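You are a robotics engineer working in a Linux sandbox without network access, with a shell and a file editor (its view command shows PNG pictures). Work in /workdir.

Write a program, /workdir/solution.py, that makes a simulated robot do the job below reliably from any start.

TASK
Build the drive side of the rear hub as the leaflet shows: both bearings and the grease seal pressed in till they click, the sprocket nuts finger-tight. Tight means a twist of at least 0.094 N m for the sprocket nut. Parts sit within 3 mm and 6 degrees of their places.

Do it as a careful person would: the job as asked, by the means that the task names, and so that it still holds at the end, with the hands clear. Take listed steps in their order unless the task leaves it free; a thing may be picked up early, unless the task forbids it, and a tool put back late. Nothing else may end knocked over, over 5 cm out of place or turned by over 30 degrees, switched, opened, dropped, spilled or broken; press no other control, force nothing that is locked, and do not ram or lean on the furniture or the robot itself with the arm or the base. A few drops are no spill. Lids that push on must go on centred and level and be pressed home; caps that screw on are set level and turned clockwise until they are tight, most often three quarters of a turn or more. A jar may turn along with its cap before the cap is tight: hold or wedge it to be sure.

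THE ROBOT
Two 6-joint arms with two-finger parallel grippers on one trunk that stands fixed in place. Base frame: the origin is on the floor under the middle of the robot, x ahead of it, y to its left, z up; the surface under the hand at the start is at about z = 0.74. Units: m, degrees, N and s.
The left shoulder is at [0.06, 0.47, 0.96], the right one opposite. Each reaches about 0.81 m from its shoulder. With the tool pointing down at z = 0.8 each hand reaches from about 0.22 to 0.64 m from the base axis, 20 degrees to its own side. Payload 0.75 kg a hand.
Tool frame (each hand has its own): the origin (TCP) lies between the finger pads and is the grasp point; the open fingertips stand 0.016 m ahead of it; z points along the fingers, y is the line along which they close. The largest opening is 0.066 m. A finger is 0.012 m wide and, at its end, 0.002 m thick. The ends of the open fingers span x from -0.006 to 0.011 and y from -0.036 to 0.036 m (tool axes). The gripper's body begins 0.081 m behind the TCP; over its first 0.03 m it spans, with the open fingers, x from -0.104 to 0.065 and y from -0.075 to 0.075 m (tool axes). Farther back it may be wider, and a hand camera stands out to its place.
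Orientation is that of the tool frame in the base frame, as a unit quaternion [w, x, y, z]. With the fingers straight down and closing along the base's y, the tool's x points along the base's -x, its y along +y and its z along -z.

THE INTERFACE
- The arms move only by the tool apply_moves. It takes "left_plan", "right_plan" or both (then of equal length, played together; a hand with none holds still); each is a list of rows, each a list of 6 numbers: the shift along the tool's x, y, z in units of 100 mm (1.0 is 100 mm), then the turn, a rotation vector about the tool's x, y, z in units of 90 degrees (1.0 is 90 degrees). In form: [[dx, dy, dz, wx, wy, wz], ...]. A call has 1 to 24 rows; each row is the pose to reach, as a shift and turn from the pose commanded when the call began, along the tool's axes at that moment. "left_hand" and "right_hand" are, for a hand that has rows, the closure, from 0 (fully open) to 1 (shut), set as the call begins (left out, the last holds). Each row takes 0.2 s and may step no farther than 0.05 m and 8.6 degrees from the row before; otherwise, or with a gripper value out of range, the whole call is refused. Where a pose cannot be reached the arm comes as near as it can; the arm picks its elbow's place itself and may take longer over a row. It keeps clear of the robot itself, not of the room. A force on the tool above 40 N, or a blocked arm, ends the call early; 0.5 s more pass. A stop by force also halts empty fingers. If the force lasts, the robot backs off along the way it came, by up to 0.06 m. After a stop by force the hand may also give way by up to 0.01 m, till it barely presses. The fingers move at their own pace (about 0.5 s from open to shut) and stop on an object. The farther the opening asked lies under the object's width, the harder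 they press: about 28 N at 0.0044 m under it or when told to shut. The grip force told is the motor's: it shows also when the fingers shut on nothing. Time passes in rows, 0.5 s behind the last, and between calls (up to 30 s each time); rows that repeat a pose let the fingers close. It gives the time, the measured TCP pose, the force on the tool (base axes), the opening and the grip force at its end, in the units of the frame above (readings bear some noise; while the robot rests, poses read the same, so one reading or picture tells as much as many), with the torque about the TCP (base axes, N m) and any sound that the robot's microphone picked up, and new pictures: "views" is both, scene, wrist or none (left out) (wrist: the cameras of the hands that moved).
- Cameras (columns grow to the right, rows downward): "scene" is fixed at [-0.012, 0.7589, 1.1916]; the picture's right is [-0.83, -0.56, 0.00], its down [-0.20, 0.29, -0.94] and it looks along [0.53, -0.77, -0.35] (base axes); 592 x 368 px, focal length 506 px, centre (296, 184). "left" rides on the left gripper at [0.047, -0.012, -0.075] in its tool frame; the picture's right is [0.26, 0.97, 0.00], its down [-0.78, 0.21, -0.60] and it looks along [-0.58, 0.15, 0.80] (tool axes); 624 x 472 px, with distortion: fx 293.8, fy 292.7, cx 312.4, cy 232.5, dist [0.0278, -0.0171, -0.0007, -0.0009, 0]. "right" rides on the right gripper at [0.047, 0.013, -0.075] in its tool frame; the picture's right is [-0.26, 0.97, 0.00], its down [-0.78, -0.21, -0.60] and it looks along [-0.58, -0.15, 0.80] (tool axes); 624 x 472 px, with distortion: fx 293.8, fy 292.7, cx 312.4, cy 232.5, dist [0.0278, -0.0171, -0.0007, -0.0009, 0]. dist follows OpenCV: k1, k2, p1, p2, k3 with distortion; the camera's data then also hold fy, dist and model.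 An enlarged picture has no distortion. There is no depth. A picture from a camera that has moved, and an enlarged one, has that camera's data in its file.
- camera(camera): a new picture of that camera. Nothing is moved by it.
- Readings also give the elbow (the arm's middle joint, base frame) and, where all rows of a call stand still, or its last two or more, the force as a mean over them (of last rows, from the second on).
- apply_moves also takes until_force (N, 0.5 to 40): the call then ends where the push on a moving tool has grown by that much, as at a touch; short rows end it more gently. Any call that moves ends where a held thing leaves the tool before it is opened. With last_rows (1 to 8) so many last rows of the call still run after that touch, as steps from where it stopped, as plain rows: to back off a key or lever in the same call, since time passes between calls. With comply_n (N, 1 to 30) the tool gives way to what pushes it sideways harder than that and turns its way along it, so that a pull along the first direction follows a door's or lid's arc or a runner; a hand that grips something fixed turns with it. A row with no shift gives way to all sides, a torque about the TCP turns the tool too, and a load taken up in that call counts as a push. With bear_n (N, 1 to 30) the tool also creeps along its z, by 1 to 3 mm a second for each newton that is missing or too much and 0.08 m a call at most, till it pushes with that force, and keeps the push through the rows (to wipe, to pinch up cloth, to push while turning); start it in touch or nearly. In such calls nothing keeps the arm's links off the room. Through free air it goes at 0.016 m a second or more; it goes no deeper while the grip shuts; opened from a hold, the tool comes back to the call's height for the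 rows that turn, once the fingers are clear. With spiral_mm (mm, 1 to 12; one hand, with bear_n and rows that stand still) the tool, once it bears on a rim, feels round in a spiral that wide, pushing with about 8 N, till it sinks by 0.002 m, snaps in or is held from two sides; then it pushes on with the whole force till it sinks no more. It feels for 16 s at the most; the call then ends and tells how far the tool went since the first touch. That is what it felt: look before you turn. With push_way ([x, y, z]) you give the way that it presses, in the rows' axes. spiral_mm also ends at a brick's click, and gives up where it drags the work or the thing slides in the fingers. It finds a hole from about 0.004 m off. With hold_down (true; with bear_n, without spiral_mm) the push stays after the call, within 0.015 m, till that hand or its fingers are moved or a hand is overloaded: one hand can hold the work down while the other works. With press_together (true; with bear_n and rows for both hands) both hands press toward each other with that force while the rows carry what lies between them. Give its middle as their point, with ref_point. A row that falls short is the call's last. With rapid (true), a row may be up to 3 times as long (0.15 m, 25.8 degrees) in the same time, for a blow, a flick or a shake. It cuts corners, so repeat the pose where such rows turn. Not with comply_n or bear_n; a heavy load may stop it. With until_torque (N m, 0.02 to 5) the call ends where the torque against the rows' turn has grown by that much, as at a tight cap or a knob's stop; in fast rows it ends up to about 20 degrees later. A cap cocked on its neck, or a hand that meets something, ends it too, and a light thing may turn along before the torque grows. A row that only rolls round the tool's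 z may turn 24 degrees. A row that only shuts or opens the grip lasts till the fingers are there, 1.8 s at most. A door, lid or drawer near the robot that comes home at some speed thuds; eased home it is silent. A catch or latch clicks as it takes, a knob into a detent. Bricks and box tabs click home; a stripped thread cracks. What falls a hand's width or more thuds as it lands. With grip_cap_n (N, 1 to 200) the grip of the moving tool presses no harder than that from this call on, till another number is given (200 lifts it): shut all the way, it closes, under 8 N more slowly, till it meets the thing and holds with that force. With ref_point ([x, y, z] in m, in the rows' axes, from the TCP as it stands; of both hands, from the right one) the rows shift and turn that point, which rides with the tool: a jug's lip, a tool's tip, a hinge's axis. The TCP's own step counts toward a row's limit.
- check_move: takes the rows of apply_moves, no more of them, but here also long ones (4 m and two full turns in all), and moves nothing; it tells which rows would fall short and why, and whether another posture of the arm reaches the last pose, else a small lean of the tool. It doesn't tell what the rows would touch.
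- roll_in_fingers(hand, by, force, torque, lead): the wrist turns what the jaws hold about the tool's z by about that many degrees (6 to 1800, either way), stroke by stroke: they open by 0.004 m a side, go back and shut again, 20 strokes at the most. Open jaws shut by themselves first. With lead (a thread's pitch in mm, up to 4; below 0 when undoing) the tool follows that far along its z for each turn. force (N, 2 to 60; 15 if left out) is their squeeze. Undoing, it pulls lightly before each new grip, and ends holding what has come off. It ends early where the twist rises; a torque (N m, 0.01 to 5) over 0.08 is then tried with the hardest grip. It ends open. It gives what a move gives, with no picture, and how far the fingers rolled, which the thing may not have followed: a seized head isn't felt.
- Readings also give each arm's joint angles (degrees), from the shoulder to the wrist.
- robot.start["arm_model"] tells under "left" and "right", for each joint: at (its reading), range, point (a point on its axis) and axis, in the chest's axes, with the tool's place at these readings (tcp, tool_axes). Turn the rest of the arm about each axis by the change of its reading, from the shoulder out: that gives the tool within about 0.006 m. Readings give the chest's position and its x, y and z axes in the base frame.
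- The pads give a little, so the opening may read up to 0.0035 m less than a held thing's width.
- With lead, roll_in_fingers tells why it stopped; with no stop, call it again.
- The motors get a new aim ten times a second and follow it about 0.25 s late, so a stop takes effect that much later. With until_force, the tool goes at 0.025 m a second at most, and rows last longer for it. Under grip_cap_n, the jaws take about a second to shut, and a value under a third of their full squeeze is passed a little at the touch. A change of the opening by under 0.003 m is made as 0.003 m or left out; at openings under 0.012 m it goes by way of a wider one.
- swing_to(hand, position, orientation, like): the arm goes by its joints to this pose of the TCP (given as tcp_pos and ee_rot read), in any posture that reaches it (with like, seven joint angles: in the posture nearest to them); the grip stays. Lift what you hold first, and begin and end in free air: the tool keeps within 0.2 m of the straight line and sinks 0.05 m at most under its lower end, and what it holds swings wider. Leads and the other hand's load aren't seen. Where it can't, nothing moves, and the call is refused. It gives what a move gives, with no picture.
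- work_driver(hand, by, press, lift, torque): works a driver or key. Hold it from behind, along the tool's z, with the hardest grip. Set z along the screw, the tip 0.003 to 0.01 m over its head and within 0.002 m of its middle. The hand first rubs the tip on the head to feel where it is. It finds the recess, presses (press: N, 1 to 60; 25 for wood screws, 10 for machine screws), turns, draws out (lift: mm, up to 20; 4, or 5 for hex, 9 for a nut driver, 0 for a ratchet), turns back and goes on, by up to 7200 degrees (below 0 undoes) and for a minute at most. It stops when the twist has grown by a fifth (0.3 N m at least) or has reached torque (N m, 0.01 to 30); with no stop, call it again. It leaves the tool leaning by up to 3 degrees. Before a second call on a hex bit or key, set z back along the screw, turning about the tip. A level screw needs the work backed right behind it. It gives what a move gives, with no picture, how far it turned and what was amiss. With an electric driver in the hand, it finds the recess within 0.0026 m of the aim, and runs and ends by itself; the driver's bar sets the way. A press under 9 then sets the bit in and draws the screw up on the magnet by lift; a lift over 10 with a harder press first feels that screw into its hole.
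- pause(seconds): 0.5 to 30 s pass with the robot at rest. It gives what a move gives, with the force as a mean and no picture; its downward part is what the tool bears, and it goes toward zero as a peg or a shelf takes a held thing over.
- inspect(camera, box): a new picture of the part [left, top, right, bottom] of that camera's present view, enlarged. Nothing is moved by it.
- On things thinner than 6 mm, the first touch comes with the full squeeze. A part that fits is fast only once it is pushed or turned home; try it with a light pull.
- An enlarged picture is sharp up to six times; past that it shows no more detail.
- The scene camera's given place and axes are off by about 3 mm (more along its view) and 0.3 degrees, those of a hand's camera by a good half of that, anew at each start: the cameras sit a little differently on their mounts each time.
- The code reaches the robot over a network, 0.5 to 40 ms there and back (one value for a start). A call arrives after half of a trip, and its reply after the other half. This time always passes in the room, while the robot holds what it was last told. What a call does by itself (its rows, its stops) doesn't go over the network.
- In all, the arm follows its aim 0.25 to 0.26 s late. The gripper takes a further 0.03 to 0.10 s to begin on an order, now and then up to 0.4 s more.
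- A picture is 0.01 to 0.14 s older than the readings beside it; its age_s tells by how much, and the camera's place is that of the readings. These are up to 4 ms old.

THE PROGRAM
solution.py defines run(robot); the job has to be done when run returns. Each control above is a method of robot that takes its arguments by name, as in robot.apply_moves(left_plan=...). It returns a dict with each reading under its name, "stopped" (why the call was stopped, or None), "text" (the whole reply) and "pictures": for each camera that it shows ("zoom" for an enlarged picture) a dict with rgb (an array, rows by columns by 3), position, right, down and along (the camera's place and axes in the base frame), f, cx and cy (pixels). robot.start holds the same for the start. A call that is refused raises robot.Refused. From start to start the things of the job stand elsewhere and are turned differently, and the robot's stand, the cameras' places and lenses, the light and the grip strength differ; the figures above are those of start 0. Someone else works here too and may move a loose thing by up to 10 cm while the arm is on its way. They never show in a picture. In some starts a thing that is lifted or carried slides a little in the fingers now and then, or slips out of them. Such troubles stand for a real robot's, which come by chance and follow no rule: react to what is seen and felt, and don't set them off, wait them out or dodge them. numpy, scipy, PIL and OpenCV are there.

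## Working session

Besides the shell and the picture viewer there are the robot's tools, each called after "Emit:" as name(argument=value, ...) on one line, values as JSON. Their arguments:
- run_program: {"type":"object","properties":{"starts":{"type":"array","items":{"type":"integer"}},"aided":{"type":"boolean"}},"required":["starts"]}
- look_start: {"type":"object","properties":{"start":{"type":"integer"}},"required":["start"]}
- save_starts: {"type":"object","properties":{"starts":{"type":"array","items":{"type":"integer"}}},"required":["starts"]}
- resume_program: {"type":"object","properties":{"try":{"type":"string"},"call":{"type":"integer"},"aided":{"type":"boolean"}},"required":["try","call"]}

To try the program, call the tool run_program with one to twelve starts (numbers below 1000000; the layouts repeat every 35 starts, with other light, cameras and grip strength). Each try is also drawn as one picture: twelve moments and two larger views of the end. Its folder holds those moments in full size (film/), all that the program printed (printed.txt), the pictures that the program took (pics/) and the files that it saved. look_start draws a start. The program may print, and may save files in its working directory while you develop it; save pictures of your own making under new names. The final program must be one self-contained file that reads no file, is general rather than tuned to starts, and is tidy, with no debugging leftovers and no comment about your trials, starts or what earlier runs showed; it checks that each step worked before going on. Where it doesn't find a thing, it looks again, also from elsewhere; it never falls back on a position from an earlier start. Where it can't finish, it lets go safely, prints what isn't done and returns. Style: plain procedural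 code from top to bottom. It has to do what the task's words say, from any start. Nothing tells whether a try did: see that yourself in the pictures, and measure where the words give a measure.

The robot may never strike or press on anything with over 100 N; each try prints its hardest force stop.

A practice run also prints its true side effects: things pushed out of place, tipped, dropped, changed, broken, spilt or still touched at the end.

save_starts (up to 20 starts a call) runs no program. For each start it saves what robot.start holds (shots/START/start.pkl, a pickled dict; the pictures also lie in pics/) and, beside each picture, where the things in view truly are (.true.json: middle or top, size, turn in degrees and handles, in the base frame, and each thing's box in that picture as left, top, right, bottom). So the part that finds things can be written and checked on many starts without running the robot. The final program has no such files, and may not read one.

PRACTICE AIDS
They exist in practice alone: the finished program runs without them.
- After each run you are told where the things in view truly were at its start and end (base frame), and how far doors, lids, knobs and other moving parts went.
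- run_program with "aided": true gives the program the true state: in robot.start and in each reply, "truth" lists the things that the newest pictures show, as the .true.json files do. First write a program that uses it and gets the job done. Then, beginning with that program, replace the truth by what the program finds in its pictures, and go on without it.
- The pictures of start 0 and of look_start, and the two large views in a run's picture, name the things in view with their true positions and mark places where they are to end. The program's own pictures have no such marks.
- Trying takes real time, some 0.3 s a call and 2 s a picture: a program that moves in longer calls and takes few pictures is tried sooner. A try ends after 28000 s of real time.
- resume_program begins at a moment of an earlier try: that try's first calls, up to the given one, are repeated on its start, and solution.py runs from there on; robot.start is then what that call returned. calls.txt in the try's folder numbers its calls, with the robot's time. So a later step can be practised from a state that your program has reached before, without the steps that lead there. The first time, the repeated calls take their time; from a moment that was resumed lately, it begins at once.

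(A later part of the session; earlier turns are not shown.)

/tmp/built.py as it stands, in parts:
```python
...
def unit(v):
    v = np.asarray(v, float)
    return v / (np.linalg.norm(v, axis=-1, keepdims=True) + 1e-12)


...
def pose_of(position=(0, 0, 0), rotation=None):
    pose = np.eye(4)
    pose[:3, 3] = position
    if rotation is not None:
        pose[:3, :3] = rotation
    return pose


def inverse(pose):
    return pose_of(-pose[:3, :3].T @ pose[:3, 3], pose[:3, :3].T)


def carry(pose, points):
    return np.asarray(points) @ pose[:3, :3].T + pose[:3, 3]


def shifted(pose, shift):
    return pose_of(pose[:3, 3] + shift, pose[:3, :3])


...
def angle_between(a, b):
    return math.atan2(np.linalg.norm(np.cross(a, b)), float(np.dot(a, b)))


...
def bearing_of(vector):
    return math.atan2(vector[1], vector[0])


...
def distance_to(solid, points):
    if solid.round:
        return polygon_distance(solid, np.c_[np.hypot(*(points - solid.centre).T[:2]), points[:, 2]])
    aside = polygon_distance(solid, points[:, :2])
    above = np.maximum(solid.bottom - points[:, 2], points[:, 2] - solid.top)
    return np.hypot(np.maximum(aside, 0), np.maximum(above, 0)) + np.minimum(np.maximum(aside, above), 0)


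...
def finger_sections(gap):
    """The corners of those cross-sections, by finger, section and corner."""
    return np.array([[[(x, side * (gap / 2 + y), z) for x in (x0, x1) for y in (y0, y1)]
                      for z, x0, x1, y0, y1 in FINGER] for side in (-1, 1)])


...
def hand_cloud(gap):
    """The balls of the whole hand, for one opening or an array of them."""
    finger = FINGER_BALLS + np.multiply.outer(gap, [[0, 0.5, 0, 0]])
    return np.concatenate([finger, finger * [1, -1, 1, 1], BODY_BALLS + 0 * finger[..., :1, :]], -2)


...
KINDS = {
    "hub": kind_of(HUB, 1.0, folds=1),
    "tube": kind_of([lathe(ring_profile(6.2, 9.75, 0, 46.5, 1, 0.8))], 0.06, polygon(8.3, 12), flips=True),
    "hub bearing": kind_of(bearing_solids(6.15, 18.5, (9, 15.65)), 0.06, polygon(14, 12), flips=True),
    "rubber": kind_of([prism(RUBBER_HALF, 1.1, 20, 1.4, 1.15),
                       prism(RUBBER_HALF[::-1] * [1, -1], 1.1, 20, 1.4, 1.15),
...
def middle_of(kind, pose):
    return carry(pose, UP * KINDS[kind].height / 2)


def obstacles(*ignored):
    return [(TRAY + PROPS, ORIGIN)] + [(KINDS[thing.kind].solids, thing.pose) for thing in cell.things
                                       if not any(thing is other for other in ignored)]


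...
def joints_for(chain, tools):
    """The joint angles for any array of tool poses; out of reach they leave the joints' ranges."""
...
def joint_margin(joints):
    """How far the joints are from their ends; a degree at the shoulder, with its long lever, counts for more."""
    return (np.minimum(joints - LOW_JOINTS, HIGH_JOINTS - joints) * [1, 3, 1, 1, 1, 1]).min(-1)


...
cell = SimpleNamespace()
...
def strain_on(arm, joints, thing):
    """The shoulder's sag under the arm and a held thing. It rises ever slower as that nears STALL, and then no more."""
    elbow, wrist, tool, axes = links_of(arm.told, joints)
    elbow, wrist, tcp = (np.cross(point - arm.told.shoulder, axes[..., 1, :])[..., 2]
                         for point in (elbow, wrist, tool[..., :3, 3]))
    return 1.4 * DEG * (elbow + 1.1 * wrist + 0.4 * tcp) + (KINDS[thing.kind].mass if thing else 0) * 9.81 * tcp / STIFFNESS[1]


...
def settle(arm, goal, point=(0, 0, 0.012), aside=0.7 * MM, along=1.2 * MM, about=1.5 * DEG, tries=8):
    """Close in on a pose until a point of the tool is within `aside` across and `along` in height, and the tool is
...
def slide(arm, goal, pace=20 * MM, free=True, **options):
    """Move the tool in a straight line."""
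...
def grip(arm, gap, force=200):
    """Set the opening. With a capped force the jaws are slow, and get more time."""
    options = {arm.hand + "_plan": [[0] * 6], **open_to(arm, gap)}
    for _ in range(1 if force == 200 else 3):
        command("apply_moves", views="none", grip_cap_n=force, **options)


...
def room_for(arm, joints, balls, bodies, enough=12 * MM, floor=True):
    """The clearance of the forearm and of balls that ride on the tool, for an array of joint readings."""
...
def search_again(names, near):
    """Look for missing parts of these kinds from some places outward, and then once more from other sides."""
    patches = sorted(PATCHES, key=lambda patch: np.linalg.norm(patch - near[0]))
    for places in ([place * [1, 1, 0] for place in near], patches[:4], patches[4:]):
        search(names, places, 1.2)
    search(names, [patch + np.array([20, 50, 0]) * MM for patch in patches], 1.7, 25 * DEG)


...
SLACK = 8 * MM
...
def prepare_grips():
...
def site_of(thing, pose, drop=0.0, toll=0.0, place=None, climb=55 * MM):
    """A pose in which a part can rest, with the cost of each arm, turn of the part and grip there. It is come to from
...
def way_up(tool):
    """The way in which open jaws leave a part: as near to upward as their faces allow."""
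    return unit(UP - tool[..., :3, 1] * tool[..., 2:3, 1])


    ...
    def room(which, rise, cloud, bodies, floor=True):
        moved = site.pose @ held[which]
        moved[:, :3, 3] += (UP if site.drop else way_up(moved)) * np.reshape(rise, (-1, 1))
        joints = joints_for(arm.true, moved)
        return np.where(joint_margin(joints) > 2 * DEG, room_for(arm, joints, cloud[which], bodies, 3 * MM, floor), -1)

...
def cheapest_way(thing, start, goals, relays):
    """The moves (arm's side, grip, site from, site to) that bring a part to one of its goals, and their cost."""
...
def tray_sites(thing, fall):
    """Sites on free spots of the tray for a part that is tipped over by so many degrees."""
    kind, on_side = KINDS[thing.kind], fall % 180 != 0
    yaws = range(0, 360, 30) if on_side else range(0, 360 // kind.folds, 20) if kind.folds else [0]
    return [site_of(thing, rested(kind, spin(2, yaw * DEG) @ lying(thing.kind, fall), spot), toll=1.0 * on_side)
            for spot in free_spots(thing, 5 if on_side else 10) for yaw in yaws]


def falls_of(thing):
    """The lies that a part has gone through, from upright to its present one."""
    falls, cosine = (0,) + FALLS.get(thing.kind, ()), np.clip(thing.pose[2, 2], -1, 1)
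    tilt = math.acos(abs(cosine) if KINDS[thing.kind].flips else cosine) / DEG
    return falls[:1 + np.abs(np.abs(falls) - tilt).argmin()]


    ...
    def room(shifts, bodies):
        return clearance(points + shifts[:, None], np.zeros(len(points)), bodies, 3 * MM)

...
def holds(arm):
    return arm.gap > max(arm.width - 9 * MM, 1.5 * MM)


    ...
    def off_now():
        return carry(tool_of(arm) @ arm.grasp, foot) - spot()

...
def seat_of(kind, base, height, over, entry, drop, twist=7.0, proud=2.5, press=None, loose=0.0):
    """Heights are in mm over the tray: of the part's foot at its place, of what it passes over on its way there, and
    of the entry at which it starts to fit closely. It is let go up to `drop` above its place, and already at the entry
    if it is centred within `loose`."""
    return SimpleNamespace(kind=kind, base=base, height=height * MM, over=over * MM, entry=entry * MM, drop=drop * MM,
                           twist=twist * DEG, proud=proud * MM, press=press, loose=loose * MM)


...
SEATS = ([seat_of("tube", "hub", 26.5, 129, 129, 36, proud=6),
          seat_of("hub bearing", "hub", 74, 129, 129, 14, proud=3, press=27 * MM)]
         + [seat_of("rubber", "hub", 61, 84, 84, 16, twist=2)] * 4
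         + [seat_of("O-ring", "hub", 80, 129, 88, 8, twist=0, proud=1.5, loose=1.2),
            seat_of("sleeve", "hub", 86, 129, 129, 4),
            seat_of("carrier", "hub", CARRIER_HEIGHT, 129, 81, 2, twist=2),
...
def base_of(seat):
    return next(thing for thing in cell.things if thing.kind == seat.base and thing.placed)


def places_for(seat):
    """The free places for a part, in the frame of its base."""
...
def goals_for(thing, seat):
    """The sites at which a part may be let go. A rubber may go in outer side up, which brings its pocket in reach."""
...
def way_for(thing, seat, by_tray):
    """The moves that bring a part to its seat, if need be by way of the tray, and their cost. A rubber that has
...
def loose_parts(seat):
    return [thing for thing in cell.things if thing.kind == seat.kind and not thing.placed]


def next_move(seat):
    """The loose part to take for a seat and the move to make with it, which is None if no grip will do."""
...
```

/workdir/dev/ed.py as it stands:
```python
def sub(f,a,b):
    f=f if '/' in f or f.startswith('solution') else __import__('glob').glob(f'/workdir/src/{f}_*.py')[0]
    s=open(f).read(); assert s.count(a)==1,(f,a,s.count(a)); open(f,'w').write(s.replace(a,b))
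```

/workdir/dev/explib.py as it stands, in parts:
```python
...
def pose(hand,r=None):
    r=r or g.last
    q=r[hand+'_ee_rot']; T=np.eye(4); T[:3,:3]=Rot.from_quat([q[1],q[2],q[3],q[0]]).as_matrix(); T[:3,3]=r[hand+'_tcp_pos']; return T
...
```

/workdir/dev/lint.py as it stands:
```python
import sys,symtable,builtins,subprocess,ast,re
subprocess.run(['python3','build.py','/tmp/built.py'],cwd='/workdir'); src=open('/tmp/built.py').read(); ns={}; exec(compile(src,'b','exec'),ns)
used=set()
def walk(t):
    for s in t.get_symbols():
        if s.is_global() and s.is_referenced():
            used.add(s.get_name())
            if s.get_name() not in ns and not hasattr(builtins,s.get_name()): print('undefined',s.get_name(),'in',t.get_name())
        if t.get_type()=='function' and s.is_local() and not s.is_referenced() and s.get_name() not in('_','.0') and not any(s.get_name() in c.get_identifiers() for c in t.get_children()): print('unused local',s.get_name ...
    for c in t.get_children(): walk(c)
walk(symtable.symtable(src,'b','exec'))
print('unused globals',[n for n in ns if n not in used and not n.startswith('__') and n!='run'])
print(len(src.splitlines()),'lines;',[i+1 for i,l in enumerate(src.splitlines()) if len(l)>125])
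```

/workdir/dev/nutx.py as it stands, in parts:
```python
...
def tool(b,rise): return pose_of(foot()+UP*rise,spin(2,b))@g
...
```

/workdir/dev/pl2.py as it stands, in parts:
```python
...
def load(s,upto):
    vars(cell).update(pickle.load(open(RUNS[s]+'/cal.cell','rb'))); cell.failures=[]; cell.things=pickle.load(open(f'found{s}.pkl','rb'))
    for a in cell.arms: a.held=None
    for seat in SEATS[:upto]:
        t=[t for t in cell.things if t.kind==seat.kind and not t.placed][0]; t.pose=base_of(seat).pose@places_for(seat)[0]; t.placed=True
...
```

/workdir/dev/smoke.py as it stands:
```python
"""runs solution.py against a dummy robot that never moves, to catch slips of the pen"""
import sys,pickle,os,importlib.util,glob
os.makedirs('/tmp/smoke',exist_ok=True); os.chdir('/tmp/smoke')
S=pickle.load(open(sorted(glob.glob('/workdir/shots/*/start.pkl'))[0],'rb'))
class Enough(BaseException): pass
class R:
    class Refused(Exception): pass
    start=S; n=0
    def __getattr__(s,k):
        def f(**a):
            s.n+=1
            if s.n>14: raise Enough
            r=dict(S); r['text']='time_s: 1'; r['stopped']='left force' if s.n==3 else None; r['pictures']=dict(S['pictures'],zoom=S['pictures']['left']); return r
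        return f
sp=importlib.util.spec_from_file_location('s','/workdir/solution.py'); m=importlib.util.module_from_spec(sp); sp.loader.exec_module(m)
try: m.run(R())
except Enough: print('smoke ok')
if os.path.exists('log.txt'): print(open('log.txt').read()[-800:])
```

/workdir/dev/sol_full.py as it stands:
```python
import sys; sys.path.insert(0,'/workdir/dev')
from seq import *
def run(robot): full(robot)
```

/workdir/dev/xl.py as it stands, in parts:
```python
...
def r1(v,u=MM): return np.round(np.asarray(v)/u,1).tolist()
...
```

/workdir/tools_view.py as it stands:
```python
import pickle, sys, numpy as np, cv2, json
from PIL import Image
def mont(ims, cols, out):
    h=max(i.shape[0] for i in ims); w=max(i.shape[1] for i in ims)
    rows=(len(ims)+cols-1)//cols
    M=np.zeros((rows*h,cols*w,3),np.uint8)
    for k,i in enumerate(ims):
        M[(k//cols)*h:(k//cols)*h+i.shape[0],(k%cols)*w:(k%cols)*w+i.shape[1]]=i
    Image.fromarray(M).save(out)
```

```bash
cd /workdir/dev && export OMP_NUM_THREADS=1 && cat > pl9.py <<'EOF'
from seq import *
from dv import *
prepare_grips()
vars(cell).update(pickle.load(open('/workdir/runs/062_start18/s9.cell','rb'))); cell.failures=[]
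print([(t.kind,r1(t.pose[:3,3]),round(bearing_of(t.pose[:3,0])/DEG,1)) for t in cell.things if not t.placed])
seat=SEATS[10]; th,mv=next_move(seat); K=KINDS[th.kind]
side,g,a,b=mv; ta=a.cost[side,:,g].argmin(); A=a.pose@K.turns[ta]@K.grips[g]; arm=cell.arms[side]
print(K.widths[g],np.round(A,3),np.round(joints_for(arm.true,A)/DEG))
sp=[t for t in cell.things if t.kind=='sprocket'][0]
for h in range(0,30,2):
    T=shifted(A,way_up(A)*h*MM); print(h,r1(room_for(arm,joints_for(arm.true,T[None]),hand_cloud(K.widths[g]+SLACK),[(KINDS['sprocket'].solids,sp.pose)],10*MM,False)),end=' ')
print(r1(carry(A,finger_sections(.048)[:,0].reshape(-1,3))))
print(LOW_JOINTS/DEG,HIGH_JOINTS/DEG)
EOF
python3 pl9.py; ls ../runs/062_start18/f*.png | wc -l; sed -n 572,590p ../runs/062_start18/calls.txt | cut -c1-200; sed -n 1,80p xl.py
```

```text
[('sprocket', [-107.3, -270.3, 9.9], -0.0), ('seal', [-156.0, -323.9, 0.2], 0.0), ('nut', [-174.0, -15.2, 0.0], 15.7), ('nut', [143.7, -13.6, 1.0], 159.8), ('driver', [-138.9, 299.5, 0.1], -0.0), ('nut', [-183.1, 106.8, 0.0], 23.5), ('collar', [-218.5, 219.7, 3.0], 1.7), ('nut', [-162.4, 15.8, 0.0], 42.3)]
0.04 [[ 0.61   0.707  0.356 -0.161]
 [ 0.609 -0.707  0.361 -0.329]
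 [ 0.507 -0.003 -0.862  0.019]
 [ 0.     0.     0.     1.   ]] [  5.  26. 144. 124.  23.  20.]
0 [2.1] 2 [2.0] 4 [2.0] 6 [2.0] 8 [2.4] 10 [2.7] 12 [3.4] 14 [4.3] 16 [5.8] 18 [7.4] 20 [8.9] 22 [10.0] 24 [10.0] 26 [10.0] 28 [10.0] [[-174.3, -308.3, 3.0], [-175.8, -306.9, 3.0], [-167.0, -301.0, 9.1], [-168.4, -299.6, 9.1], [-140.4, -342.3, 2.9], [-139.0, -343.7, 2.9], [-133.1, -334.9, 9.0], [-131.6, -336.4, 9.0]]
[-120.  -60.   12. -165.   14. -166.] [120.   82.5 150.  165.  121.  166. ]
133
572 857.0 s inspect
573 857.4 s inspect
574 863.9 s apply_moves
575 869.2 s apply_moves
576 870.8 s apply_moves
577 870.8 s inspect
578 872.2 s apply_moves
579 873.1 s apply_moves
580 874.8 s apply_moves
581 874.8 s camera
582 875.6 s apply_moves
583 876.4 s apply_moves
584 877.1 s apply_moves
585 878.1 s apply_moves
586 878.2 s camera
587 882.0 s apply_moves
588 882.7 s apply_moves
589 883.5 s apply_moves
590 884.4 s apply_moves
"""exploration helpers on top of src"""
from dv import *
import dv
NAMES={'distance tube':'tube','hub bearing':'hub bearing','cush rubber':'rubber','sealing ring':'O-ring','flanged sleeve':'sleeve','sprocket carrier':'carrier','carrier bearing':'carrier bearing','grease seal':'seal','axle collar':'collar','rear sprocket':'sprocket','sprocket nut':'nut','bearing driver':'driver'}
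U6=np.r_[[MM]*3,[DEG]*3]
def save_view(view,name,**extra):
    Image.fromarray(view.rgb).save(name+'.png')
    pickle.dump(dict(pose=view.pose,focal=view.focal,centre=view.centre,lens=view.lens,tool=view.tool,gap=view.gap,hand=view.arm.hand,joints=view.joints,mount=view.arm.mount,told=view.arm.told_mount,**extra),open(name+'.pkl','wb'))
def report():
    for a in cell.arms:
        if a.sightings:
            M=np.array([step_between(ORIGIN,tool_of(a,j)@a.mount@s) for j,s,f in a.sightings])
            print(a.hand,len(M),'res',np.round(M.std(0)/U6,2))
def hub_truth(truth):
    return np.r_[np.array([t for t in truth if t['name']=='sealing ring'][0]['centre'][:2])-[.07,.3],.749]
def save_cell(name):
    r=cell.robot; del cell.robot
    pickle.dump(vars(cell),open(name+'.cell','wb')); cell.robot=r
class Counting:
    def __init__(s,robot,n=0): s.r=robot; s.n=n; s.start=robot.start; s.Refused=robot.Refused; s.last=robot.start
    def snap(s,name):
        s.n+=1; Image.fromarray(np.asarray(s.r.camera(camera='scene')['pictures']['scene']['rgb'])).save(name+'.png')
    def __getattr__(s,k):
        f=getattr(s.r,k)
        def g(**a):
            s.n+=1; r=f(**a)
            if 'truth' in r or 'time_s' in r and 'truth' not in s.last: s.last=r
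            extra=[l for l in r.get('text','').split('\n') if not any(l.startswith(p) for p in ('time_s','left_','right_','left joints','right joints','chest','picture','zoom','camera','stops so far'))and l.strip()]
            if (extra or r.get('stopped')) and k not in('inspect','camera'):
                print('  !!',s.n,k,r.get('stopped') or ' | '.join(extra)[:160])
                if r.get('stopped') and 'left the tool' not in r['stopped'] or any('thud' in l for l in extra):
                    fr=sys._getframe(1); st=[]
                    while fr and len(st)<7: st.append(fr.f_code.co_name); fr=fr.f_back
                    h='left' if 'left_plan' in a else 'right'
                    print('     at',st[2:],h,r[h+'_tcp_pos'],r[h+'_joint angles'],r[h+'_wrist_force'],r[h+'_finger_gap'])
                    s.snap(f'stop{s.n}')
            return r
        return g
def restore(robot,path):
    vars(cell).update(pickle.load(open('/workdir/runs/'+path+'.cell','rb'))); cell.robot=robot
    if not hasattr(cell,'clicks'): cell.clicks=0
    if not hasattr(cell,'mishaps'): cell.mishaps=[]
    for a in cell.arms: a.read_mount=None
# ---- tracing of the src functions
LOG=SimpleNamespace(n=0,fits=True,t0=time.time(),draw=True)
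def r1(v,u=MM): return np.round(np.asarray(v)/u,1).tolist()
def trace():
    look0,fit0,settle0,grip0=dv.look,dv.fit,dv.settle,dv.grip
    def fit(views,solids,pose,firm,*a,**k):
        f=fit0(views,solids,pose,firm,*a,**k); nm=[n for n,K in KINDS.items() if K.solids is solids]; nm=nm[0] if nm else 'hub'
        if LOG.fits and sys._getframe(1).f_code.co_name in LOG.callers:
            LOG.n+=1; d=step_between(pose,f.pose); v=views
            (print if LOG.loud else LOG.quiet)(f'  f{LOG.n:03d} {sys._getframe(1).f_code.co_name} {nm} share {f.share:.2f} n{f.count} d {r1(d[:3])} {r1(d[3:],DEG)}')
            if LOG.draw:
                Image.fromarray(overlay(v,[(solids,f.pose,a[0] if a else ())],dot=1)).save(f'f{LOG.n:03d}.png'); save_view(v,f'v{LOG.n:03d}',kind=nm,guess=pose,found=f.pose)
        return f
    def settle(arm,goal,point=(0,0,.012),*a,**k):
        n=cell.robot.n; m0=miss_of(arm,goal,point); ok=settle0(arm,goal,point,*a,**k); m=miss_of(arm,goal,point)
        if LOG.settles: print(f'  settle {r1(m0[:3])} -> {r1(m[:3])} {r1(m[3:],DEG)} in {cell.robot.n-n}',ok)
        return ok
    def grip(arm,gap,*a,**k):
        r=grip0(arm,gap,*a,**k)
        if LOG.grips: print(f'  grip {gap/MM:.1f} -> {arm.gap/MM:.1f}')
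        return r
    dv.fit,dv.settle,dv.grip=fit,settle,grip; globals().update(fit=fit,settle=settle,grip=grip)
LOG.callers={'see_resting','see_held','register','run','see_placed','<listcomp>','best_fit'}; LOG.settles=LOG.grips=True; LOG.loud=False; LOG.quiet=lambda s: open('fits.txt','a').write(s+'\n')
def truth_now(name,H):
    return [(r1(np.array(t['centre'])-H),t['tilt'],t['yaw']) for t in cell.robot.last['truth'] if NAMES.get(t['name'])==name]
def checkpoint(name):
    cell.calls=cell.robot.n; save_cell(name); print('CHECKPOINT',name,cell.robot.n)
```

```bash
cd /workdir && for s in 0 1 2 4 5 7 12 13 17 18; do echo "-- $s"; awk '/== O-ring/{p=1} p{print} /DONE O-ring/{p=0}' runs/062_start$s/log.txt | cut -c1-150 | grep -v "^  !!\|== O" ; done; grep -n "O-ring" runs/062_start7/fits.txt | tail -8
```

```text
-- 0
   in [ 0.6 -1.  -1. ] [ 0.1 -0.3  0.5] 3.5
   rise 8.7 4.5
   seen O-ring 0.87 38 [-0.6 -0.7 -1.  -5.8 -4.8  0.1]
   pressed 7 [ 1.3  3.4  1.1  1.2  0.5 -0.8]
   seen O-ring 0.99 160 [ 0.1  0.3 -0.5 -0.3 -0.3  0. ]
DONE O-ring sim 615 real 1162 call 385
-- 1
   in [-0.2  0.  -2.2] [-0.9  0.4 -2.8] 3.5
   rise 5.2 4.5
   seen O-ring 0.98 161 [ 0.2 -0.1 -0.6  0.1  0.1 -0. ]
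DONE O-ring sim 556 real 1079 call 344
-- 2
   in [0.5 0.2 0.2] [-0.   1.3 -3.6] 3.5
   rise 4.4 4.5
   seen O-ring 0.96 163 [ 0.3  0.2 -0.6 -0.2  0.1 -0. ]
DONE O-ring sim 576 real 1080 call 357
-- 4
   in [ 0.6  1.  -1.5] [ 0.   0.8 -0.9] 3.5
   rise 7.1 4.5
   seen O-ring 0.98 159 [ 0.3  0.1 -0.5  0.2  0.2 -0. ]
DONE O-ring sim 587 real 1112 call 378
-- 5
   in [-0.4  0.2 -2.5] [-0.4  0.2 -2.4] 3.5
   rise 5.6 4.5
   seen O-ring 0.97 123 [ 0.7  0.1 -0.8  0.2  0.3 -0. ]
DONE O-ring sim 573 real 1051 call 335
-- 7
   in [ 0.3 -0.5  0.6] [-1.1  1.1 -3.1] 3.5
   rise 4.9 4.5
   seen O-ring 0.88 152 [-0.4  1.3  1.  -1.1 -0.3 -0. ]
DONE O-ring sim 509 real 1004 call 331
-- 12
   in [-0.5  0.4 -1.8] [-0.4  2.2 -2.2] 3.5
   rise 5.8 4.5
   seen O-ring 0.91 198 [ 0.3  1.3  2.8 -8.  -1.1 -0. ]
   pressed 7 [ 0.5  0.3  0.6  0.  -0.2  0. ]
   seen O-ring 1.0 165 [ 0.2 -0.2 -0.6  0.8  0.1  0. ]
DONE O-ring sim 660 real 1238 call 413
-- 13
   in [ 0.6  0.6 -1.3] [-0.1 -0.  -1.4] 3.5
   rise 6.6 4.5
   seen O-ring 0.94 160 [ 0.2 -0.3 -0.5  0.4  0.  -0. ]
DONE O-ring sim 566 real 1127 call 343
-- 17
   PICK FAILED 12.4 False
   refound ['O-ring [71.8, 300.6, 15.7] t0 1.00'] sim 602 real 1081 call 382
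   in [ 0.6 -1.   5.5] [-2.7  2.8 -4.2] 3.5
   rise 3.8 4.5
   seen O-ring 0.89 151 [-1.8  1.2 -0.2 -0.8  1.5  0. ]
DONE O-ring sim 646 real 1138 call 413
-- 18
   in [0.6 0.6 0.6] [-0.7  1.3 -1.5] 3.5
   in [ 0.3 -0.1 -0.6] [-0.5  1.  -1.6] 3.5
   rise 6.4 4.5
   seen O-ring 0.98 128 [ 0.4 -0.2 -0.5  0.   0.4 -0. ]
DONE O-ring sim 699 real 1260 call 454
60:  f060 see_held O-ring share 0.82 n148 d [-0.1, -0.3, 1.1] [0.0, -1.9, -0.0]
61:  f061 see_held O-ring share 0.82 n148 d [-0.4, -0.5, -1.5] [-0.0, 4.1, -0.5]
62:  f062 see_held O-ring share 0.69 n148 d [0.4, -0.4, 1.4] [-5.3, -4.0, -1.2]
63:  f063 see_held O-ring share 0.82 n148 d [-0.2, -0.8, -5.1] [0.3, 11.2, -0.9]
64:  f064 see_held O-ring share 0.58 n146 d [0.4, 0.3, 2.1] [-5.9, -3.8, -0.8]
65:  f065 see_held O-ring share 0.50 n143 d [-0.2, -1.8, -1.8] [5.4, 2.9, 1.2]
66:  f066 see_held O-ring share 0.51 n144 d [1.0, 1.3, 5.2] [-4.0, -7.6, 0.5]
68:  f068 see_placed O-ring share 0.88 n152 d [-0.4, 1.3, 1.0] [-1.1, -0.3, -0.0]
```

```bash
cd /workdir && for s in 0 1 4 5 12 13 17; do echo "-- $s"; awk '/== seal/{p=1} p{print} /(DONE|FAILED) seal/{p=0}' runs/062_start$s/log.txt | cut -c1-130 | grep -v "== s" ; done
```

```text
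-- 0
   in [ 1.  -0.4  0.1] [ 1.  -2.5  0.4] 1.9
   in [0.1 0.3 0.9] [ 0.9 -2.   0.5] 1.9
   in [0.7 0.1 1. ] [-0.8 -0.3  0.7] 1.9
   in [0.6 0.2 1.1] [ 1.2 -0.2  0.6] 1.9
   in [ 1.  -0.3  0.4] [-0.3 -0.1  0.6] 1.9
   rise 7.0 4.5
   seen seal 0.99 349 [0.1 0.2 1.5 0.4 0.2 0. ]
  !! 606 apply_moves heard: snap
   pressed 16 [ 0.5  2.3  0.6  1.4  0.3 -0.4]
   seen seal 0.99 336 [-0.  -0.   0.7  0.5  0.3 -0. ]
DONE seal sim 883 real 1567 call 611
-- 1
   in [ 0.3  0.7 -0.3] [ 0.2 -0.4 -0.6] 1.9
   rise 5.8 4.5
   seen seal 0.98 363 [-0.1  0.2  2.  -0.4  0.4 -0. ]
  !! 516 apply_moves heard: snap
   pressed 16 [ 0.4 -3.6  0.1 -1.  -0.   0.2]
   seen seal 0.97 315 [ 0.2 -0.1  0.8  0.2 -0.3 -0. ]
DONE seal sim 804 real 1348 call 521
-- 4
   in [1.5 0.1 1.9] [ 1.2 -1.9  1.8] 1.8
   in [ 1.6 -0.8  1.6] [ 1.4 -2.3  1.5] 1.8
   in [-0.5  1.   3.6] [ 2.1 -1.6  1.5] 1.8
   in [0.7 1.8 3.3] [ 1.4 -2.8  2.6] 1.8
   in [ 1.6 -1.2  2.8] [ 2.  -2.   2.8] 1.8
   in [ 0.7 -1.1  3.4] [ 1.  -4.   2.9] 1.8
   in [ 1.1 -1.3  3. ] [-6.1  0.4  2. ] 1.8
   SET DOWN FAILED 39.5
   refound ['seal [-161.4, 23.1, 3.9] t0 1.00'] sim 884 real 1621 call 610
   in [ 1.1 -0.3  0.9] [0.7 0.7 0.5] 1.8
   in [0.2 0.2 0.8] [-0.4  1.5  0.7] 1.8
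   in [ 0.4 -0.   0.8] [0.3 1.7 0.8] 1.8
   in [ 0.4 -0.4  0.8] [0.1 1.  0.8] 1.8
   in [ 0.9 -0.2  0.6] [0.5 1.  0.5] 1.8
   in [ 0.7 -0.3  0.9] [-0.3  1.6  0.9] 1.8
   in [-0.5 -0.5  1.4] [ 1.4 -0.   0.7] 1.8
   in [ 0.3 -0.5  0.9] [0.4 1.  0.6] 1.8
   SET DOWN FAILED 39.3
   refound ['seal [-163.5, -74.1, 3.9] t0 1.00'] sim 1031 real 2031 call 720
   in [ 0.9  0.4 -0.5] [0.7 0.3 0.1] 1.8
   in [0.1 0.2 1.1] [0.9 0.2 0. ] 1.8
  !! 766 apply_moves stopped in row 2 (left hand): the held thing left the tool; the commanded pose is now the measured one
   seen seal 0.96 357 [ 0.6  3.9  5.2 15.3 -2.8  0.1]
   pressed 7 [ 3.  -0.2  0.1  0.1 -1.  -0.5]
   seen seal 0.99 335 [-0.3  0.3  1.5 -0.4  0.3  0. ]
  !! 800 apply_moves heard: snap
   pressed 20 [ 1.8 -0.3  0.2  0.8 -1.8 -0.4]
   seen seal 0.99 334 [-0.  -0.1  0.6 -0.3  0.5  0. ]
DONE seal sim 1130 real 2190 call 805
-- 5
   in [1.  1.  1.8] [ 0.6 -1.8  0.5] 2.1
   in [-0.3  0.2  0.5] [ 0.6 -1.   0.6] 2.1
   in [0.2 0.  0.4] [ 0.6 -0.4  0.2] 2.1
   in [ 0.  -0.5  0.4] [-0.   0.3  0.3] 2.1
   rise 6.9 4.5
   seen seal 0.99 318 [-0.1 -0.2  1.4  0.4  0.  -0. ]
  !! 596 apply_moves heard: snap
   pressed 16 [ 3.2  1.6  0.8  2.1  0.5 -1.1]
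   seen seal 0.98 321 [ 0.1 -0.1  1.   0.2  0.1  0. ]
DONE seal sim 888 real 1508 call 601
-- 12
   in [ 0.  -0.2 -1. ] [ 0.6 -0.5 -0.4] 1.7
   SET DOWN FAILED 38.9
   refound ['seal [-161.0, -1.2, 3.9] t0 1.00'] sim 866 real 1469 call 563
   in [ 0.2  0.3 -0.3] [ 0.3  1.2 -0.6] 1.7
   in [ 0.4 -0.3  0.1] [-0.   0.2 -1. ] 1.7
   rise 5.2 4.5
   seen seal 0.94 336 [-0.2 -0.1  1.9  0.2  0.2 -0. ]
  !! 622 apply_moves heard: snap
   pressed 20 [ 1.6 -3.6  0.7 -1.9  0.4  0.6]
   seen seal 0.99 336 [-0.   0.1  1.5 -0.2  0.7 -0. ]
DONE seal sim 948 real 1608 call 627
-- 13
   refound ['seal [-161.2, -161.9, 4.0] t1 0.99'] sim 749 real 1323 call 488
   in [ 0.9 -0.7  1. ] [2.6 0.8 1.3] 2.0
   in [ 0.8 -1.   0.5] [0.2 0.6 1.7] 2.0
   in [ 1.6 -0.4  2.3] [0.6 0.4 2.5] 2.0
   in [1.1 0.4 1.5] [-0.4  0.2  1.7] 2.0
   rise 8.1 4.5
   seen seal 0.95 326 [-0.2 -0.1  1.7 -0.1  0.4 -0. ]
  !! 563 apply_moves heard: snap
   pressed 16 [-1.5 -1.3  0.1 -0.9  0.9  0.4]
   seen seal 0.97 315 [ 0.1 -0.1  0.9 -0.4  0.1  0. ]
DONE seal sim 856 real 1530 call 568
-- 17
   in [ 0.4 -0.5  0.2] [ 0.1 -0.7  1. ] 1.9
   in [ 0.6 -0.3  0.9] [-2.1  1.2  1.3] 1.9
   in [0.3 0.5 2.9] [ 2.3 -2.8  1.1] 1.9
   in [ 3.1 -1.5  2.1] [ 1.3 -1.7  1.9] 1.9
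   SET DOWN FAILED 39.3
   refound ['seal [-158.1, -39.7, 3.9] t0 1.00'] sim 990 real 1585 call 671
   in [0.4 0.3 0.1] [-0.   0.4  0.6] 1.9
   rise 7.0 4.5
   seen seal 1.0 338 [ 0.2 -0.1  1.6  0.   0.2 -0. ]
  !! 718 apply_moves heard: snap
   pressed 16 [ 1.  -1.3  0.5  0.8 -1.3 -0.4]
   seen seal 1.0 336 [ 0.  -0.   0.7  0.1  0.1  0. ]
DONE seal sim 1063 real 1682 call 723
```

```bash
cd /workdir/dev && export OMP_NUM_THREADS=1 && cat ed.py && python3 - <<'EOF'
from ed import sub
sub('60','''    cell.clicks += any(''','''    cell.bumps += "force" in (reply["stopped"] or "")
    cell.clicks += any(''')
sub('80','''def pick_up(arm, thing, grasp, width, aside=0.0):''','''def way_in(arm, thing, tool, opening):
    """The line along which open jaws come down to a part: the steepest, unless a slanting one has more room."""
    ways = unit(way_up(tool) + np.outer([0, 0.5, -0.5, 1.2, -1.2], np.cross(way_up(tool), tool[:3, 1])))
    paths = np.array([[shifted(tool, way * distance * MM) for distance in (8, 12, 18, 24)] for way in ways])
    joints = joints_for(arm.true, paths)
    return ways[np.argmax([room_for(arm, path, hand_cloud(opening), obstacles(thing), 5 * MM).min()
                           - (joint_margin(path).min() < 0) for path in joints])]


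def pick_up(arm, thing, grasp, width, aside=0.0):''')
sub('80','''    tool = thing.pose @ grasp @ offset
    grip(arm, opening)
    near = shifted(tool, way_up(tool) * 12 * MM)
    slide(arm, near)
    settle(arm, near, aside=1.2 * MM, along=4 * MM)
    slide(arm, shifted(tool, UP * 1 * MM), pace=5 * MM)
    settle(arm, tool, aside=1.2 * MM, along=0.8 * MM)
    if thing.kind == "O-ring":
        slide(arm, tool @ pose_of(UP * 4.5 * MM), pace=2 * MM, free=False)
    grip(arm, 0, {"O-ring": 9, "seal": 7}.get(thing.kind, 200))
    arm.width = width
    if not holds(arm) or arm.gap > width + 3 * MM:
        grip(arm, opening)
        slide(arm, shifted(tool, way_up(tool) * 40 * MM))
        return False
''','''    tool, bumps = thing.pose @ grasp @ offset, cell.bumps
    way = way_in(arm, thing, tool, opening)
    grip(arm, opening)
    slide(arm, shifted(tool, way * 24 * MM))
    for distance, pace, along in ((12, 6, 4), (0, 5, 0.8)):
        if cell.bumps == bumps:
            slide(arm, shifted(tool, (way * distance + UP) * MM), pace=pace * MM)
        if cell.bumps == bumps:
            settle(arm, shifted(tool, way * distance * MM), aside=1.2 * MM, along=along * MM)
    if cell.bumps == bumps and thing.kind == "O-ring":
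        slide(arm, tool @ pose_of(UP * 4.5 * MM), pace=2 * MM, free=False)
    if cell.bumps == bumps:
        grip(arm, 0, {"O-ring": 9, "seal": 7}.get(thing.kind, 200))
    arm.width = width
    if not holds(arm) or arm.gap > width + 3 * MM:
        grip(arm, opening)
        slide(arm, shifted(tool, way * 40 * MM), pace=8 * MM)
        return False
''')
sub('72','''    """Forget where a part was, and look for it there and wherever it may have left the hand."""
    near, cell.mishaps = [middle_of(thing.kind, thing.pose)] + cell.mishaps[:2], []
    cell.things = [other for other in cell.things if other is not thing]
    search_again([thing.kind], near)''','''    """Forget where a part and those that touch it were, and look there and wherever it may have left the hand."""
    near, cell.mishaps = [middle_of(thing.kind, thing.pose)] + cell.mishaps[:2], []
    lost = [other for other in cell.things if other is thing or not other.placed and gap_between(thing, other) < 6 * MM]
    cell.things = [other for other in cell.things if not any(other is each for each in lost)]
    search_again([other.kind for other in lost], near)''')
sub('72','''    """Whether a part would take up the room of one of some others."""
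    points = carry(thing.pose, KINDS[thing.kind].skin)
    return any(np.linalg.norm(middle_of(thing.kind, thing.pose) - middle_of(other.kind, other.pose)) < 8 * MM
               or min(distance_to(solid, carry(inverse(other.pose), points)).min()
                      for solid in KINDS[other.kind].solids) < -3 * MM for other in others)
''','''    """Whether a part would take up the room of one of some others."""
    return any(np.linalg.norm(middle_of(thing.kind, thing.pose) - middle_of(other.kind, other.pose)) < 8 * MM
               or gap_between(thing, other) < -3 * MM for other in others)
''')
sub('72','''def overlaps(thing, others):''','''def gap_between(thing, other):
    points = carry(inverse(other.pose) @ thing.pose, KINDS[thing.kind].skin)
    return min(distance_to(solid, points).min() for solid in KINDS[other.kind].solids)


def overlaps(thing, others):''')
# seal and sprocket rest on the rim
sub('90','''def seat_of(kind, base, height, over, entry, drop, twist=7.0, proud=2.5, press=None, loose=0.0):
    """Heights are in mm over the tray: of the part's foot at its place, of what it passes over on its way there, and
    of the entry at which it starts to fit closely. It is let go up to `drop` above its place, and already at the entry
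    if it is centred within `loose`."""
    return SimpleNamespace(kind=kind, base=base, height=height * MM, over=over * MM, entry=entry * MM, drop=drop * MM,
                           twist=twist * DEG, proud=proud * MM, press=press, loose=loose * MM)''','''def seat_of(kind, base, height, over, entry, drop, twist=7.0, proud=2.5, press=None, loose=0.0, enters=True):
    """Heights are in mm over the tray: of the part's foot at its place, of what it passes over on its way there, and
    of the entry at which it starts to fit closely. It is let go up to `drop` above its place, and already at the entry
    if it is centred within `loose`; some parts can't enter at all while they are held."""
    return SimpleNamespace(kind=kind, base=base, height=height * MM, over=over * MM, entry=entry * MM, drop=drop * MM,
                           twist=twist * DEG, proud=proud * MM, press=press, loose=loose * MM, enters=enters)''')
sub('90','twist=0, proud=1.5, loose=1.2)','twist=0, proud=0.4, loose=1.2)')
sub('90','proud=3, press=32 * MM, loose=0.5)','proud=3, press=32 * MM, loose=0.6, enters=False)')
sub('90','110.5, 22, twist=0, loose=0.7)','110.5, 22, loose=0.6, enters=False)')
sub('80','''        for force in (1.0, 2.5):
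            if off_now()[2] > entry - 0.7 * depth:''','''        for force in (1.0, 2.5):
            if seat.enters and off_now()[2] > entry - 0.7 * depth:''')
sub('80','''        entered = off_now()[2] < entry - 0.6 * depth and (depth > 0 or not seat.loose)
        if holds(arm) and (entered or np.hypot(*off_now()[:2]) < seat.loose):
            lead = np.zeros(3)
            for force in (0.0, 2.0):
                if off_now()[2] > release + 3 * MM:''','''        entered = seat.enters and off_now()[2] < entry - 0.6 * depth
        if holds(arm) and (entered or np.hypot(*off_now()[:2]) < seat.loose * (1 + 0.1 * attempt)):
            lead = np.zeros(3)
            for force in (0.0, 2.0):
                if seat.enters and off_now()[2] > release + 3 * MM:''')
sub('80','''        if top < level + seat.proud and aside''','''        if top < level + max(seat.proud, 0.4 * attempt * MM) and aside''')
sub('90','''def next_move(seat):
    """The loose part to take for a seat and the move to make with it, which is None if no grip will do."""
    for by_tray, limit in ((False, REGRIP + 4), (True, np.inf)):
        ways = [(*way_for(thing, seat, by_tray), thing) for thing in loose_parts(seat)]
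        moves, cost, thing = min(ways, key=lambda way: way[1])
        if cost < limit:
            return thing, moves[0]
    return thing, None
''','''def room_maker(thing, seat, limit):
    """A small part that lies where a large one could be regripped at a cost under a limit, and the move that takes it
    elsewhere; or None."""
    known = cell.things
    small = [other for other in known if not other.placed and other.kind not in (*CIRCLES, "driver")]

    def gap(other, site):
        return np.hypot(*(middle_of(other.kind, other.pose) - site.pose[:3, 3])[:2]) - (
            KINDS[thing.kind].radius + KINDS[other.kind].reach)

    cell.things = [other for other in known if not any(other is each for each in small)]
    relays = tray_sites(thing, 0)
    for site in relays:
        site.cost += sum(gap(other, site) < 8 * MM for other in small)
    moves, cost = cheapest_way(thing, site_of(thing, thing.pose), goals_for(thing, seat), relays)
    cell.things = known
    if cost >= limit or len(moves) < 2:
        return None
    for other in sorted(small, key=lambda each: gap(each, moves[0][3])):
        if gap(other, moves[0][3]) < 20 * MM:
            cell.things = known + [SimpleNamespace(kind=thing.kind, pose=moves[0][3].pose, placed=False)]
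            sites = tray_sites(other, falls_of(other)[-1])
            cell.things = known
            sites = [site for site in sites if gap(SimpleNamespace(kind=other.kind, pose=site.pose), moves[0][3]) > 25 * MM]
            away = cheapest_way(other, site_of(other, other.pose), sites, [])[0] if sites else []
            if away:
                return other, away[0]
    return None


def next_move(seat):
    """The loose part to take for a seat and the move to make with it, which is None if no grip will do."""
    for by_tray in (False, True):
        ways = [(*way_for(thing, seat, by_tray), thing) for thing in loose_parts(seat)]
        moves, cost, thing = min(ways, key=lambda way: way[1])
        if cost < REGRIP + 4:
            break
    maker = room_maker(thing, seat, cost - 15) if thing.kind in CIRCLES and cost > 30 else None
    return maker or (thing, moves[0] if moves else None)
''')
EOF
grep -n "cell.clicks" ../src/*.py | head; grep -n "def unit" -A3 ../src/10*.py; grep -n "def set_up" -A22 ../src/70*.py | cut -d- -f2-; grep -n "def clearance" -A22 ../src/20*.py | cut -d- -f2-
```

```text
def sub(f,a,b):
    f=f if '/' in f or f.startswith('solution') else __import__('glob').glob(f'/workdir/src/{f}_*.py')[0]
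    s=open(f).read(); assert s.count(a)==1,(f,a,s.count(a)); open(f,'w').write(s.replace(a,b))
../src/60_motion.py:28:    cell.clicks += any(line.startswith("heard") and ("snap" in line or "click" in line)
../src/70_looking.py:158:    cell.robot, cell.clicks, cell.mishaps, cell.failures = robot, 0, [], []
../src/80_handling.py:94:    arm.grasp[1, 3], thing.taken_at, cell.mishaps, cell.clicks = inverse(grasp)[1, 3], tool, [], 0
../src/80_handling.py:279:    point, clicks = carry(tool, toe), cell.clicks
../src/80_handling.py:295:        if cell.clicks > clicks or not went:
../src/80_handling.py:343:        if top < level + max(seat.proud, 0.4 * attempt * MM) and aside < 2.5 * MM and (cell.clicks or not seat.press):
18:def unit(v):
19-    v = np.asarray(v, float)
20-    return v / (np.linalg.norm(v, axis=-1, keepdims=True) + 1e-12)
21-
157:def set_up(robot):
    cell.robot, cell.clicks, cell.mishaps, cell.failures = robot, 0, [], []
    cell.hub = SimpleNamespace(kind="hub", pose=ORIGIN, placed=True)
    cell.things = [cell.hub]
    cell.arms = [new_arm(robot.start, hand) for hand in HANDS]
    take_readings(robot.start)
    for arm in cell.arms:
        arm.true.shoulder = arm.told.shoulder - [0.53, 0.05, 0.74 - TABLE]
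        arm.aim, arm.astray, arm.parked = tool_at(arm.told, arm.joints), True, False
        arm.bias, arm.held, arm.sightings = np.zeros(6), None, []
        arm.optics = view_of(robot.start["pictures"][arm.hand])
        arm.mount = arm.told_mount = inverse(arm.aim) @ arm.optics.pose
164:def clearance(clouds, radii, bodies, enough):
    """For each cloud of balls its least distance to the bodies (solids and a pose each), up to `enough`."""
    count, size = clouds.shape[:2]
    least = np.full(count, enough)
    points, radii = clouds.reshape(-1, 3), np.tile(radii, count)
    order = np.argsort(points[:, 2] - radii)
    points, radii, owners = points[order], radii[order], order // size
    feet, reach = points[:, 2] - radii, radii + enough
    for solids, pose in bodies:
        for solid in solids:
            hull = carry(pose, solid.points)
            low, high = hull.min(0), hull.max(0)
            near = np.arange(np.searchsorted(feet, high[2] + enough))
            for axis in (1, 0):
                near = near[np.abs(points[near, axis] - (low + high)[axis] / 2) < (high - low)[axis] / 2 + reach[near]]
            if len(near):
                np.minimum.at(least, owners[near], distance_to(solid, carry(inverse(pose), points[near])) - radii[near])
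    return least


def hidden_by(solids, points, eye):
    """Which points an eye cannot see for these solids (all in the solids' frame)."""
    hidden, sights = np.zeros(len(points), bool), unit(points - eye)
```

```bash
cd /workdir/dev && export OMP_NUM_THREADS=1 && python3 - <<'EOF'
from ed import sub
sub('70','''cell.robot, cell.clicks, cell.mishaps, cell.failures = robot, 0, [], []''','''cell.robot, cell.clicks, cell.bumps, cell.mishaps, cell.failures = robot, 0, 0, [], []''')
sub('/workdir/dev/xl.py',"    if not hasattr(cell,'mishaps')","    if not hasattr(cell,'bumps'): cell.bumps=0\n    if not hasattr(cell,'mishaps')")
EOF
cat > pl7.py <<'EOF'
from seq import *
from dv import *
prepare_grips()
import sys
def show(path,k,shift=(0,0)):
    vars(cell).update(pickle.load(open(path,'rb'))); cell.failures=[]
    for a in cell.arms: a.held=None; a.true.shoulder=a.true.shoulder-np.r_[shift,0]
    for seat in SEATS[k:13]:
        if seat.kind not in CIRCLES:
            t=loose_parts(seat)[0]; t.pose=base_of(seat).pose@places_for(seat)[0]; t.placed=True; continue
        for it in range(7):
            t0=time.time(); th,mv=next_move(seat)
            if mv is None: print('  NONE',seat.kind); th.placed=True; th.pose=base_of(seat).pose@places_for(seat)[0]; break
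            side,g,a,b=mv; K=KINDS[th.kind]; ta=a.cost[side,:,g].argmin(); tb=b.cost[side,:,g].argmin(); A=a.pose@K.turns[ta]@K.grips[g]; B=b.pose@K.turns[tb]@K.grips[g]; arm=cell.arms[side]
            print(' ',th.kind,arm.hand,r1(a.pose[:2,3]),'->',r1(b.pose[:2,3]),f'c {a.cost[side,ta,g]:.1f} {b.cost[side,tb,g]:.1f} tilt {angle_between(A[:3,2],-UP)/DEG:.0f} strain',[round(float(strain_on(arm,joints_for(arm.true,X),th)/DEG),2) for X in (A,B)],f'{time.time()-t0:.0f}s',flush=True)
            th.pose=b.pose
            if b.place is not None: th.pose=base_of(seat).pose@b.place; th.placed=True; break
for p,k,sh in (('062_start7/s7',8,(0,0)),('062_start7/s7',8,(-.05,0)),('062_start13/s7',8,(.05,0)),('062_start2/s7',8,(.05,0)),('062_start18/s7',8,(.1,0))):
    print(p,sh); show(f'/workdir/runs/{p}.cell',k,sh)
EOF
timeout 560 python3 pl7.py
```

```text
062_start7/s7 (0, 0)
  carrier bearing right [-80.6, -154.0] -> [-160.9, -151.0] c 0.3 0.3 tilt 27 strain [1.67, 1.62] 1s
  carrier right [44.3, -185.2] -> [-25.8, -155.9] c 13.9 3.8 tilt 45 strain [2.05, 1.96] 1s
  carrier left [-25.8, -155.9] -> [0.0, 0.0] c 4.8 1.1 tilt 48 strain [1.97, 1.8] 0s
  nut left [-124.7, -97.2] -> [-142.2, -32.3] c 0.2 0.2 tilt 12 strain [1.55, 1.42] 7s
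  sprocket right [-108.1, -269.5] -> [-176.8, -136.9] c 0.6 0.9 tilt 36 strain [1.89, 1.9] 5s
  sprocket left [-176.8, -136.9] -> [0.0, 0.0] c 0.3 2.6 tilt 24 strain [1.88, 1.98] 1s
062_start7/s7 (-0.05, 0)
  carrier left [44.3, -185.2] -> [0.0, 0.0] c 23.0 0.9 tilt 45 strain [2.1, 1.82] 1s
  nut left [-124.7, -97.2] -> [-142.2, -32.3] c 0.2 0.2 tilt 12 strain [1.46, 1.33] 10s
  sprocket right [-108.1, -269.5] -> [-176.8, -136.9] c 0.2 0.2 tilt 18 strain [1.65, 1.89] 8s
  sprocket left [-176.8, -136.9] -> [0.0, 0.0] c 0.2 2.4 tilt 12 strain [1.85, 1.89] 1s
062_start13/s7 (0.05, 0)
  carrier left [45.0, -185.3] -> [0.0, 0.0] c 5.9 0.9 tilt 45 strain [1.99, 1.76] 0s
  sprocket right [-107.2, -270.1] -> [-176.8, -136.9] c 1.1 1.8 tilt 48 strain [1.89, 1.92] 8s
  sprocket left [-176.8, -136.9] -> [0.0, 0.0] c 0.2 2.4 tilt 12 strain [1.67, 1.79] 2s
062_start2/s7 (0.05, 0)
  carrier right [60.0, -224.9] -> [-25.8, -155.9] c 2.5 1.0 tilt 45 strain [1.93, 1.85] 2s
  carrier left [-25.8, -155.9] -> [0.0, 0.0] c 15.5 1.4 tilt 51 strain [2.05, 1.8] 1s
  sprocket right [-107.7, -270.0] -> [-176.8, -136.9] c 0.2 0.2 tilt 12 strain [1.69, 1.87] 4s
  sprocket left [-176.8, -136.9] -> [0.0, 0.0] c 1.9 3.4 tilt 48 strain [1.92, 1.96] 1s
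062_start18/s7 (0.1, 0)
  carrier right [61.9, -220.0] -> [0.0, 0.0] c 0.5 0.8 tilt 33 strain [1.86, 1.97] 0s
  sprocket right [-107.3, -270.3] -> [0.0, 0.0] c 0.4 3.3 tilt 30 strain [1.82, 2.19] 1s
```

```bash
cd /workdir/dev && export OMP_NUM_THREADS=1 && python3 lint.py | grep -v "unused local\| in top"; timeout 200 python3 smoke.py | tail -4 | cut -c1-200; cat > pl9.py <<'EOF'
from seq import *
from dv import *
prepare_grips()
vars(cell).update(pickle.load(open('/workdir/runs/062_start18/s9.cell','rb'))); cell.failures=[]
seat=SEATS[10]; th,mv=next_move(seat); K=KINDS[th.kind]
side,g,a,b=mv; ta=a.cost[side,:,g].argmin(); A=a.pose@K.turns[ta]@K.grips[g]; arm=cell.arms[side]
t0=time.time(); print(way_in(arm,th,A,.048),time.time()-t0)
print([(o.kind,r1(gap_between(th,o))) for o in cell.things if not o.placed])
for t in cell.things:
    if t.kind=='collar':
        th,mv=next_move(SEATS[11]); K=KINDS[th.kind]; side,g,a,b=mv; ta=a.cost[side,:,g].argmin(); A=a.pose@K.turns[ta]@K.grips[g]; print(way_in(cell.arms[side],th,A,K.widths[g]+SLACK))
EOF
python3 pl9.py; cp sol_full.py ../solution.py
```

```text
unused globals []
2316 lines; [746, 1272, 1276, 1299, 1444, 1791]
smoke ok
  !! 3 apply_moves left force
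     at ['follow', 'travel', 'park', 'run', '<module>'] right [0.282, -0.0599, 1.0854] [61.5, 24.6, 0.0, 50.4, 0.1, 105.7, 61.1] [0.5, 1.5, 0.3] 0.066

[-0.3141 -0.3183  0.8944] 0.01597285270690918
[('sprocket', 1.9), ('seal', -0.0), ('nut', 281.2), ('nut', 403.4), ('driver', 584.3), ('nut', 403.5), ('collar', 513.8), ('nut', 311.7)]
[ 0. -0.  1.]
```

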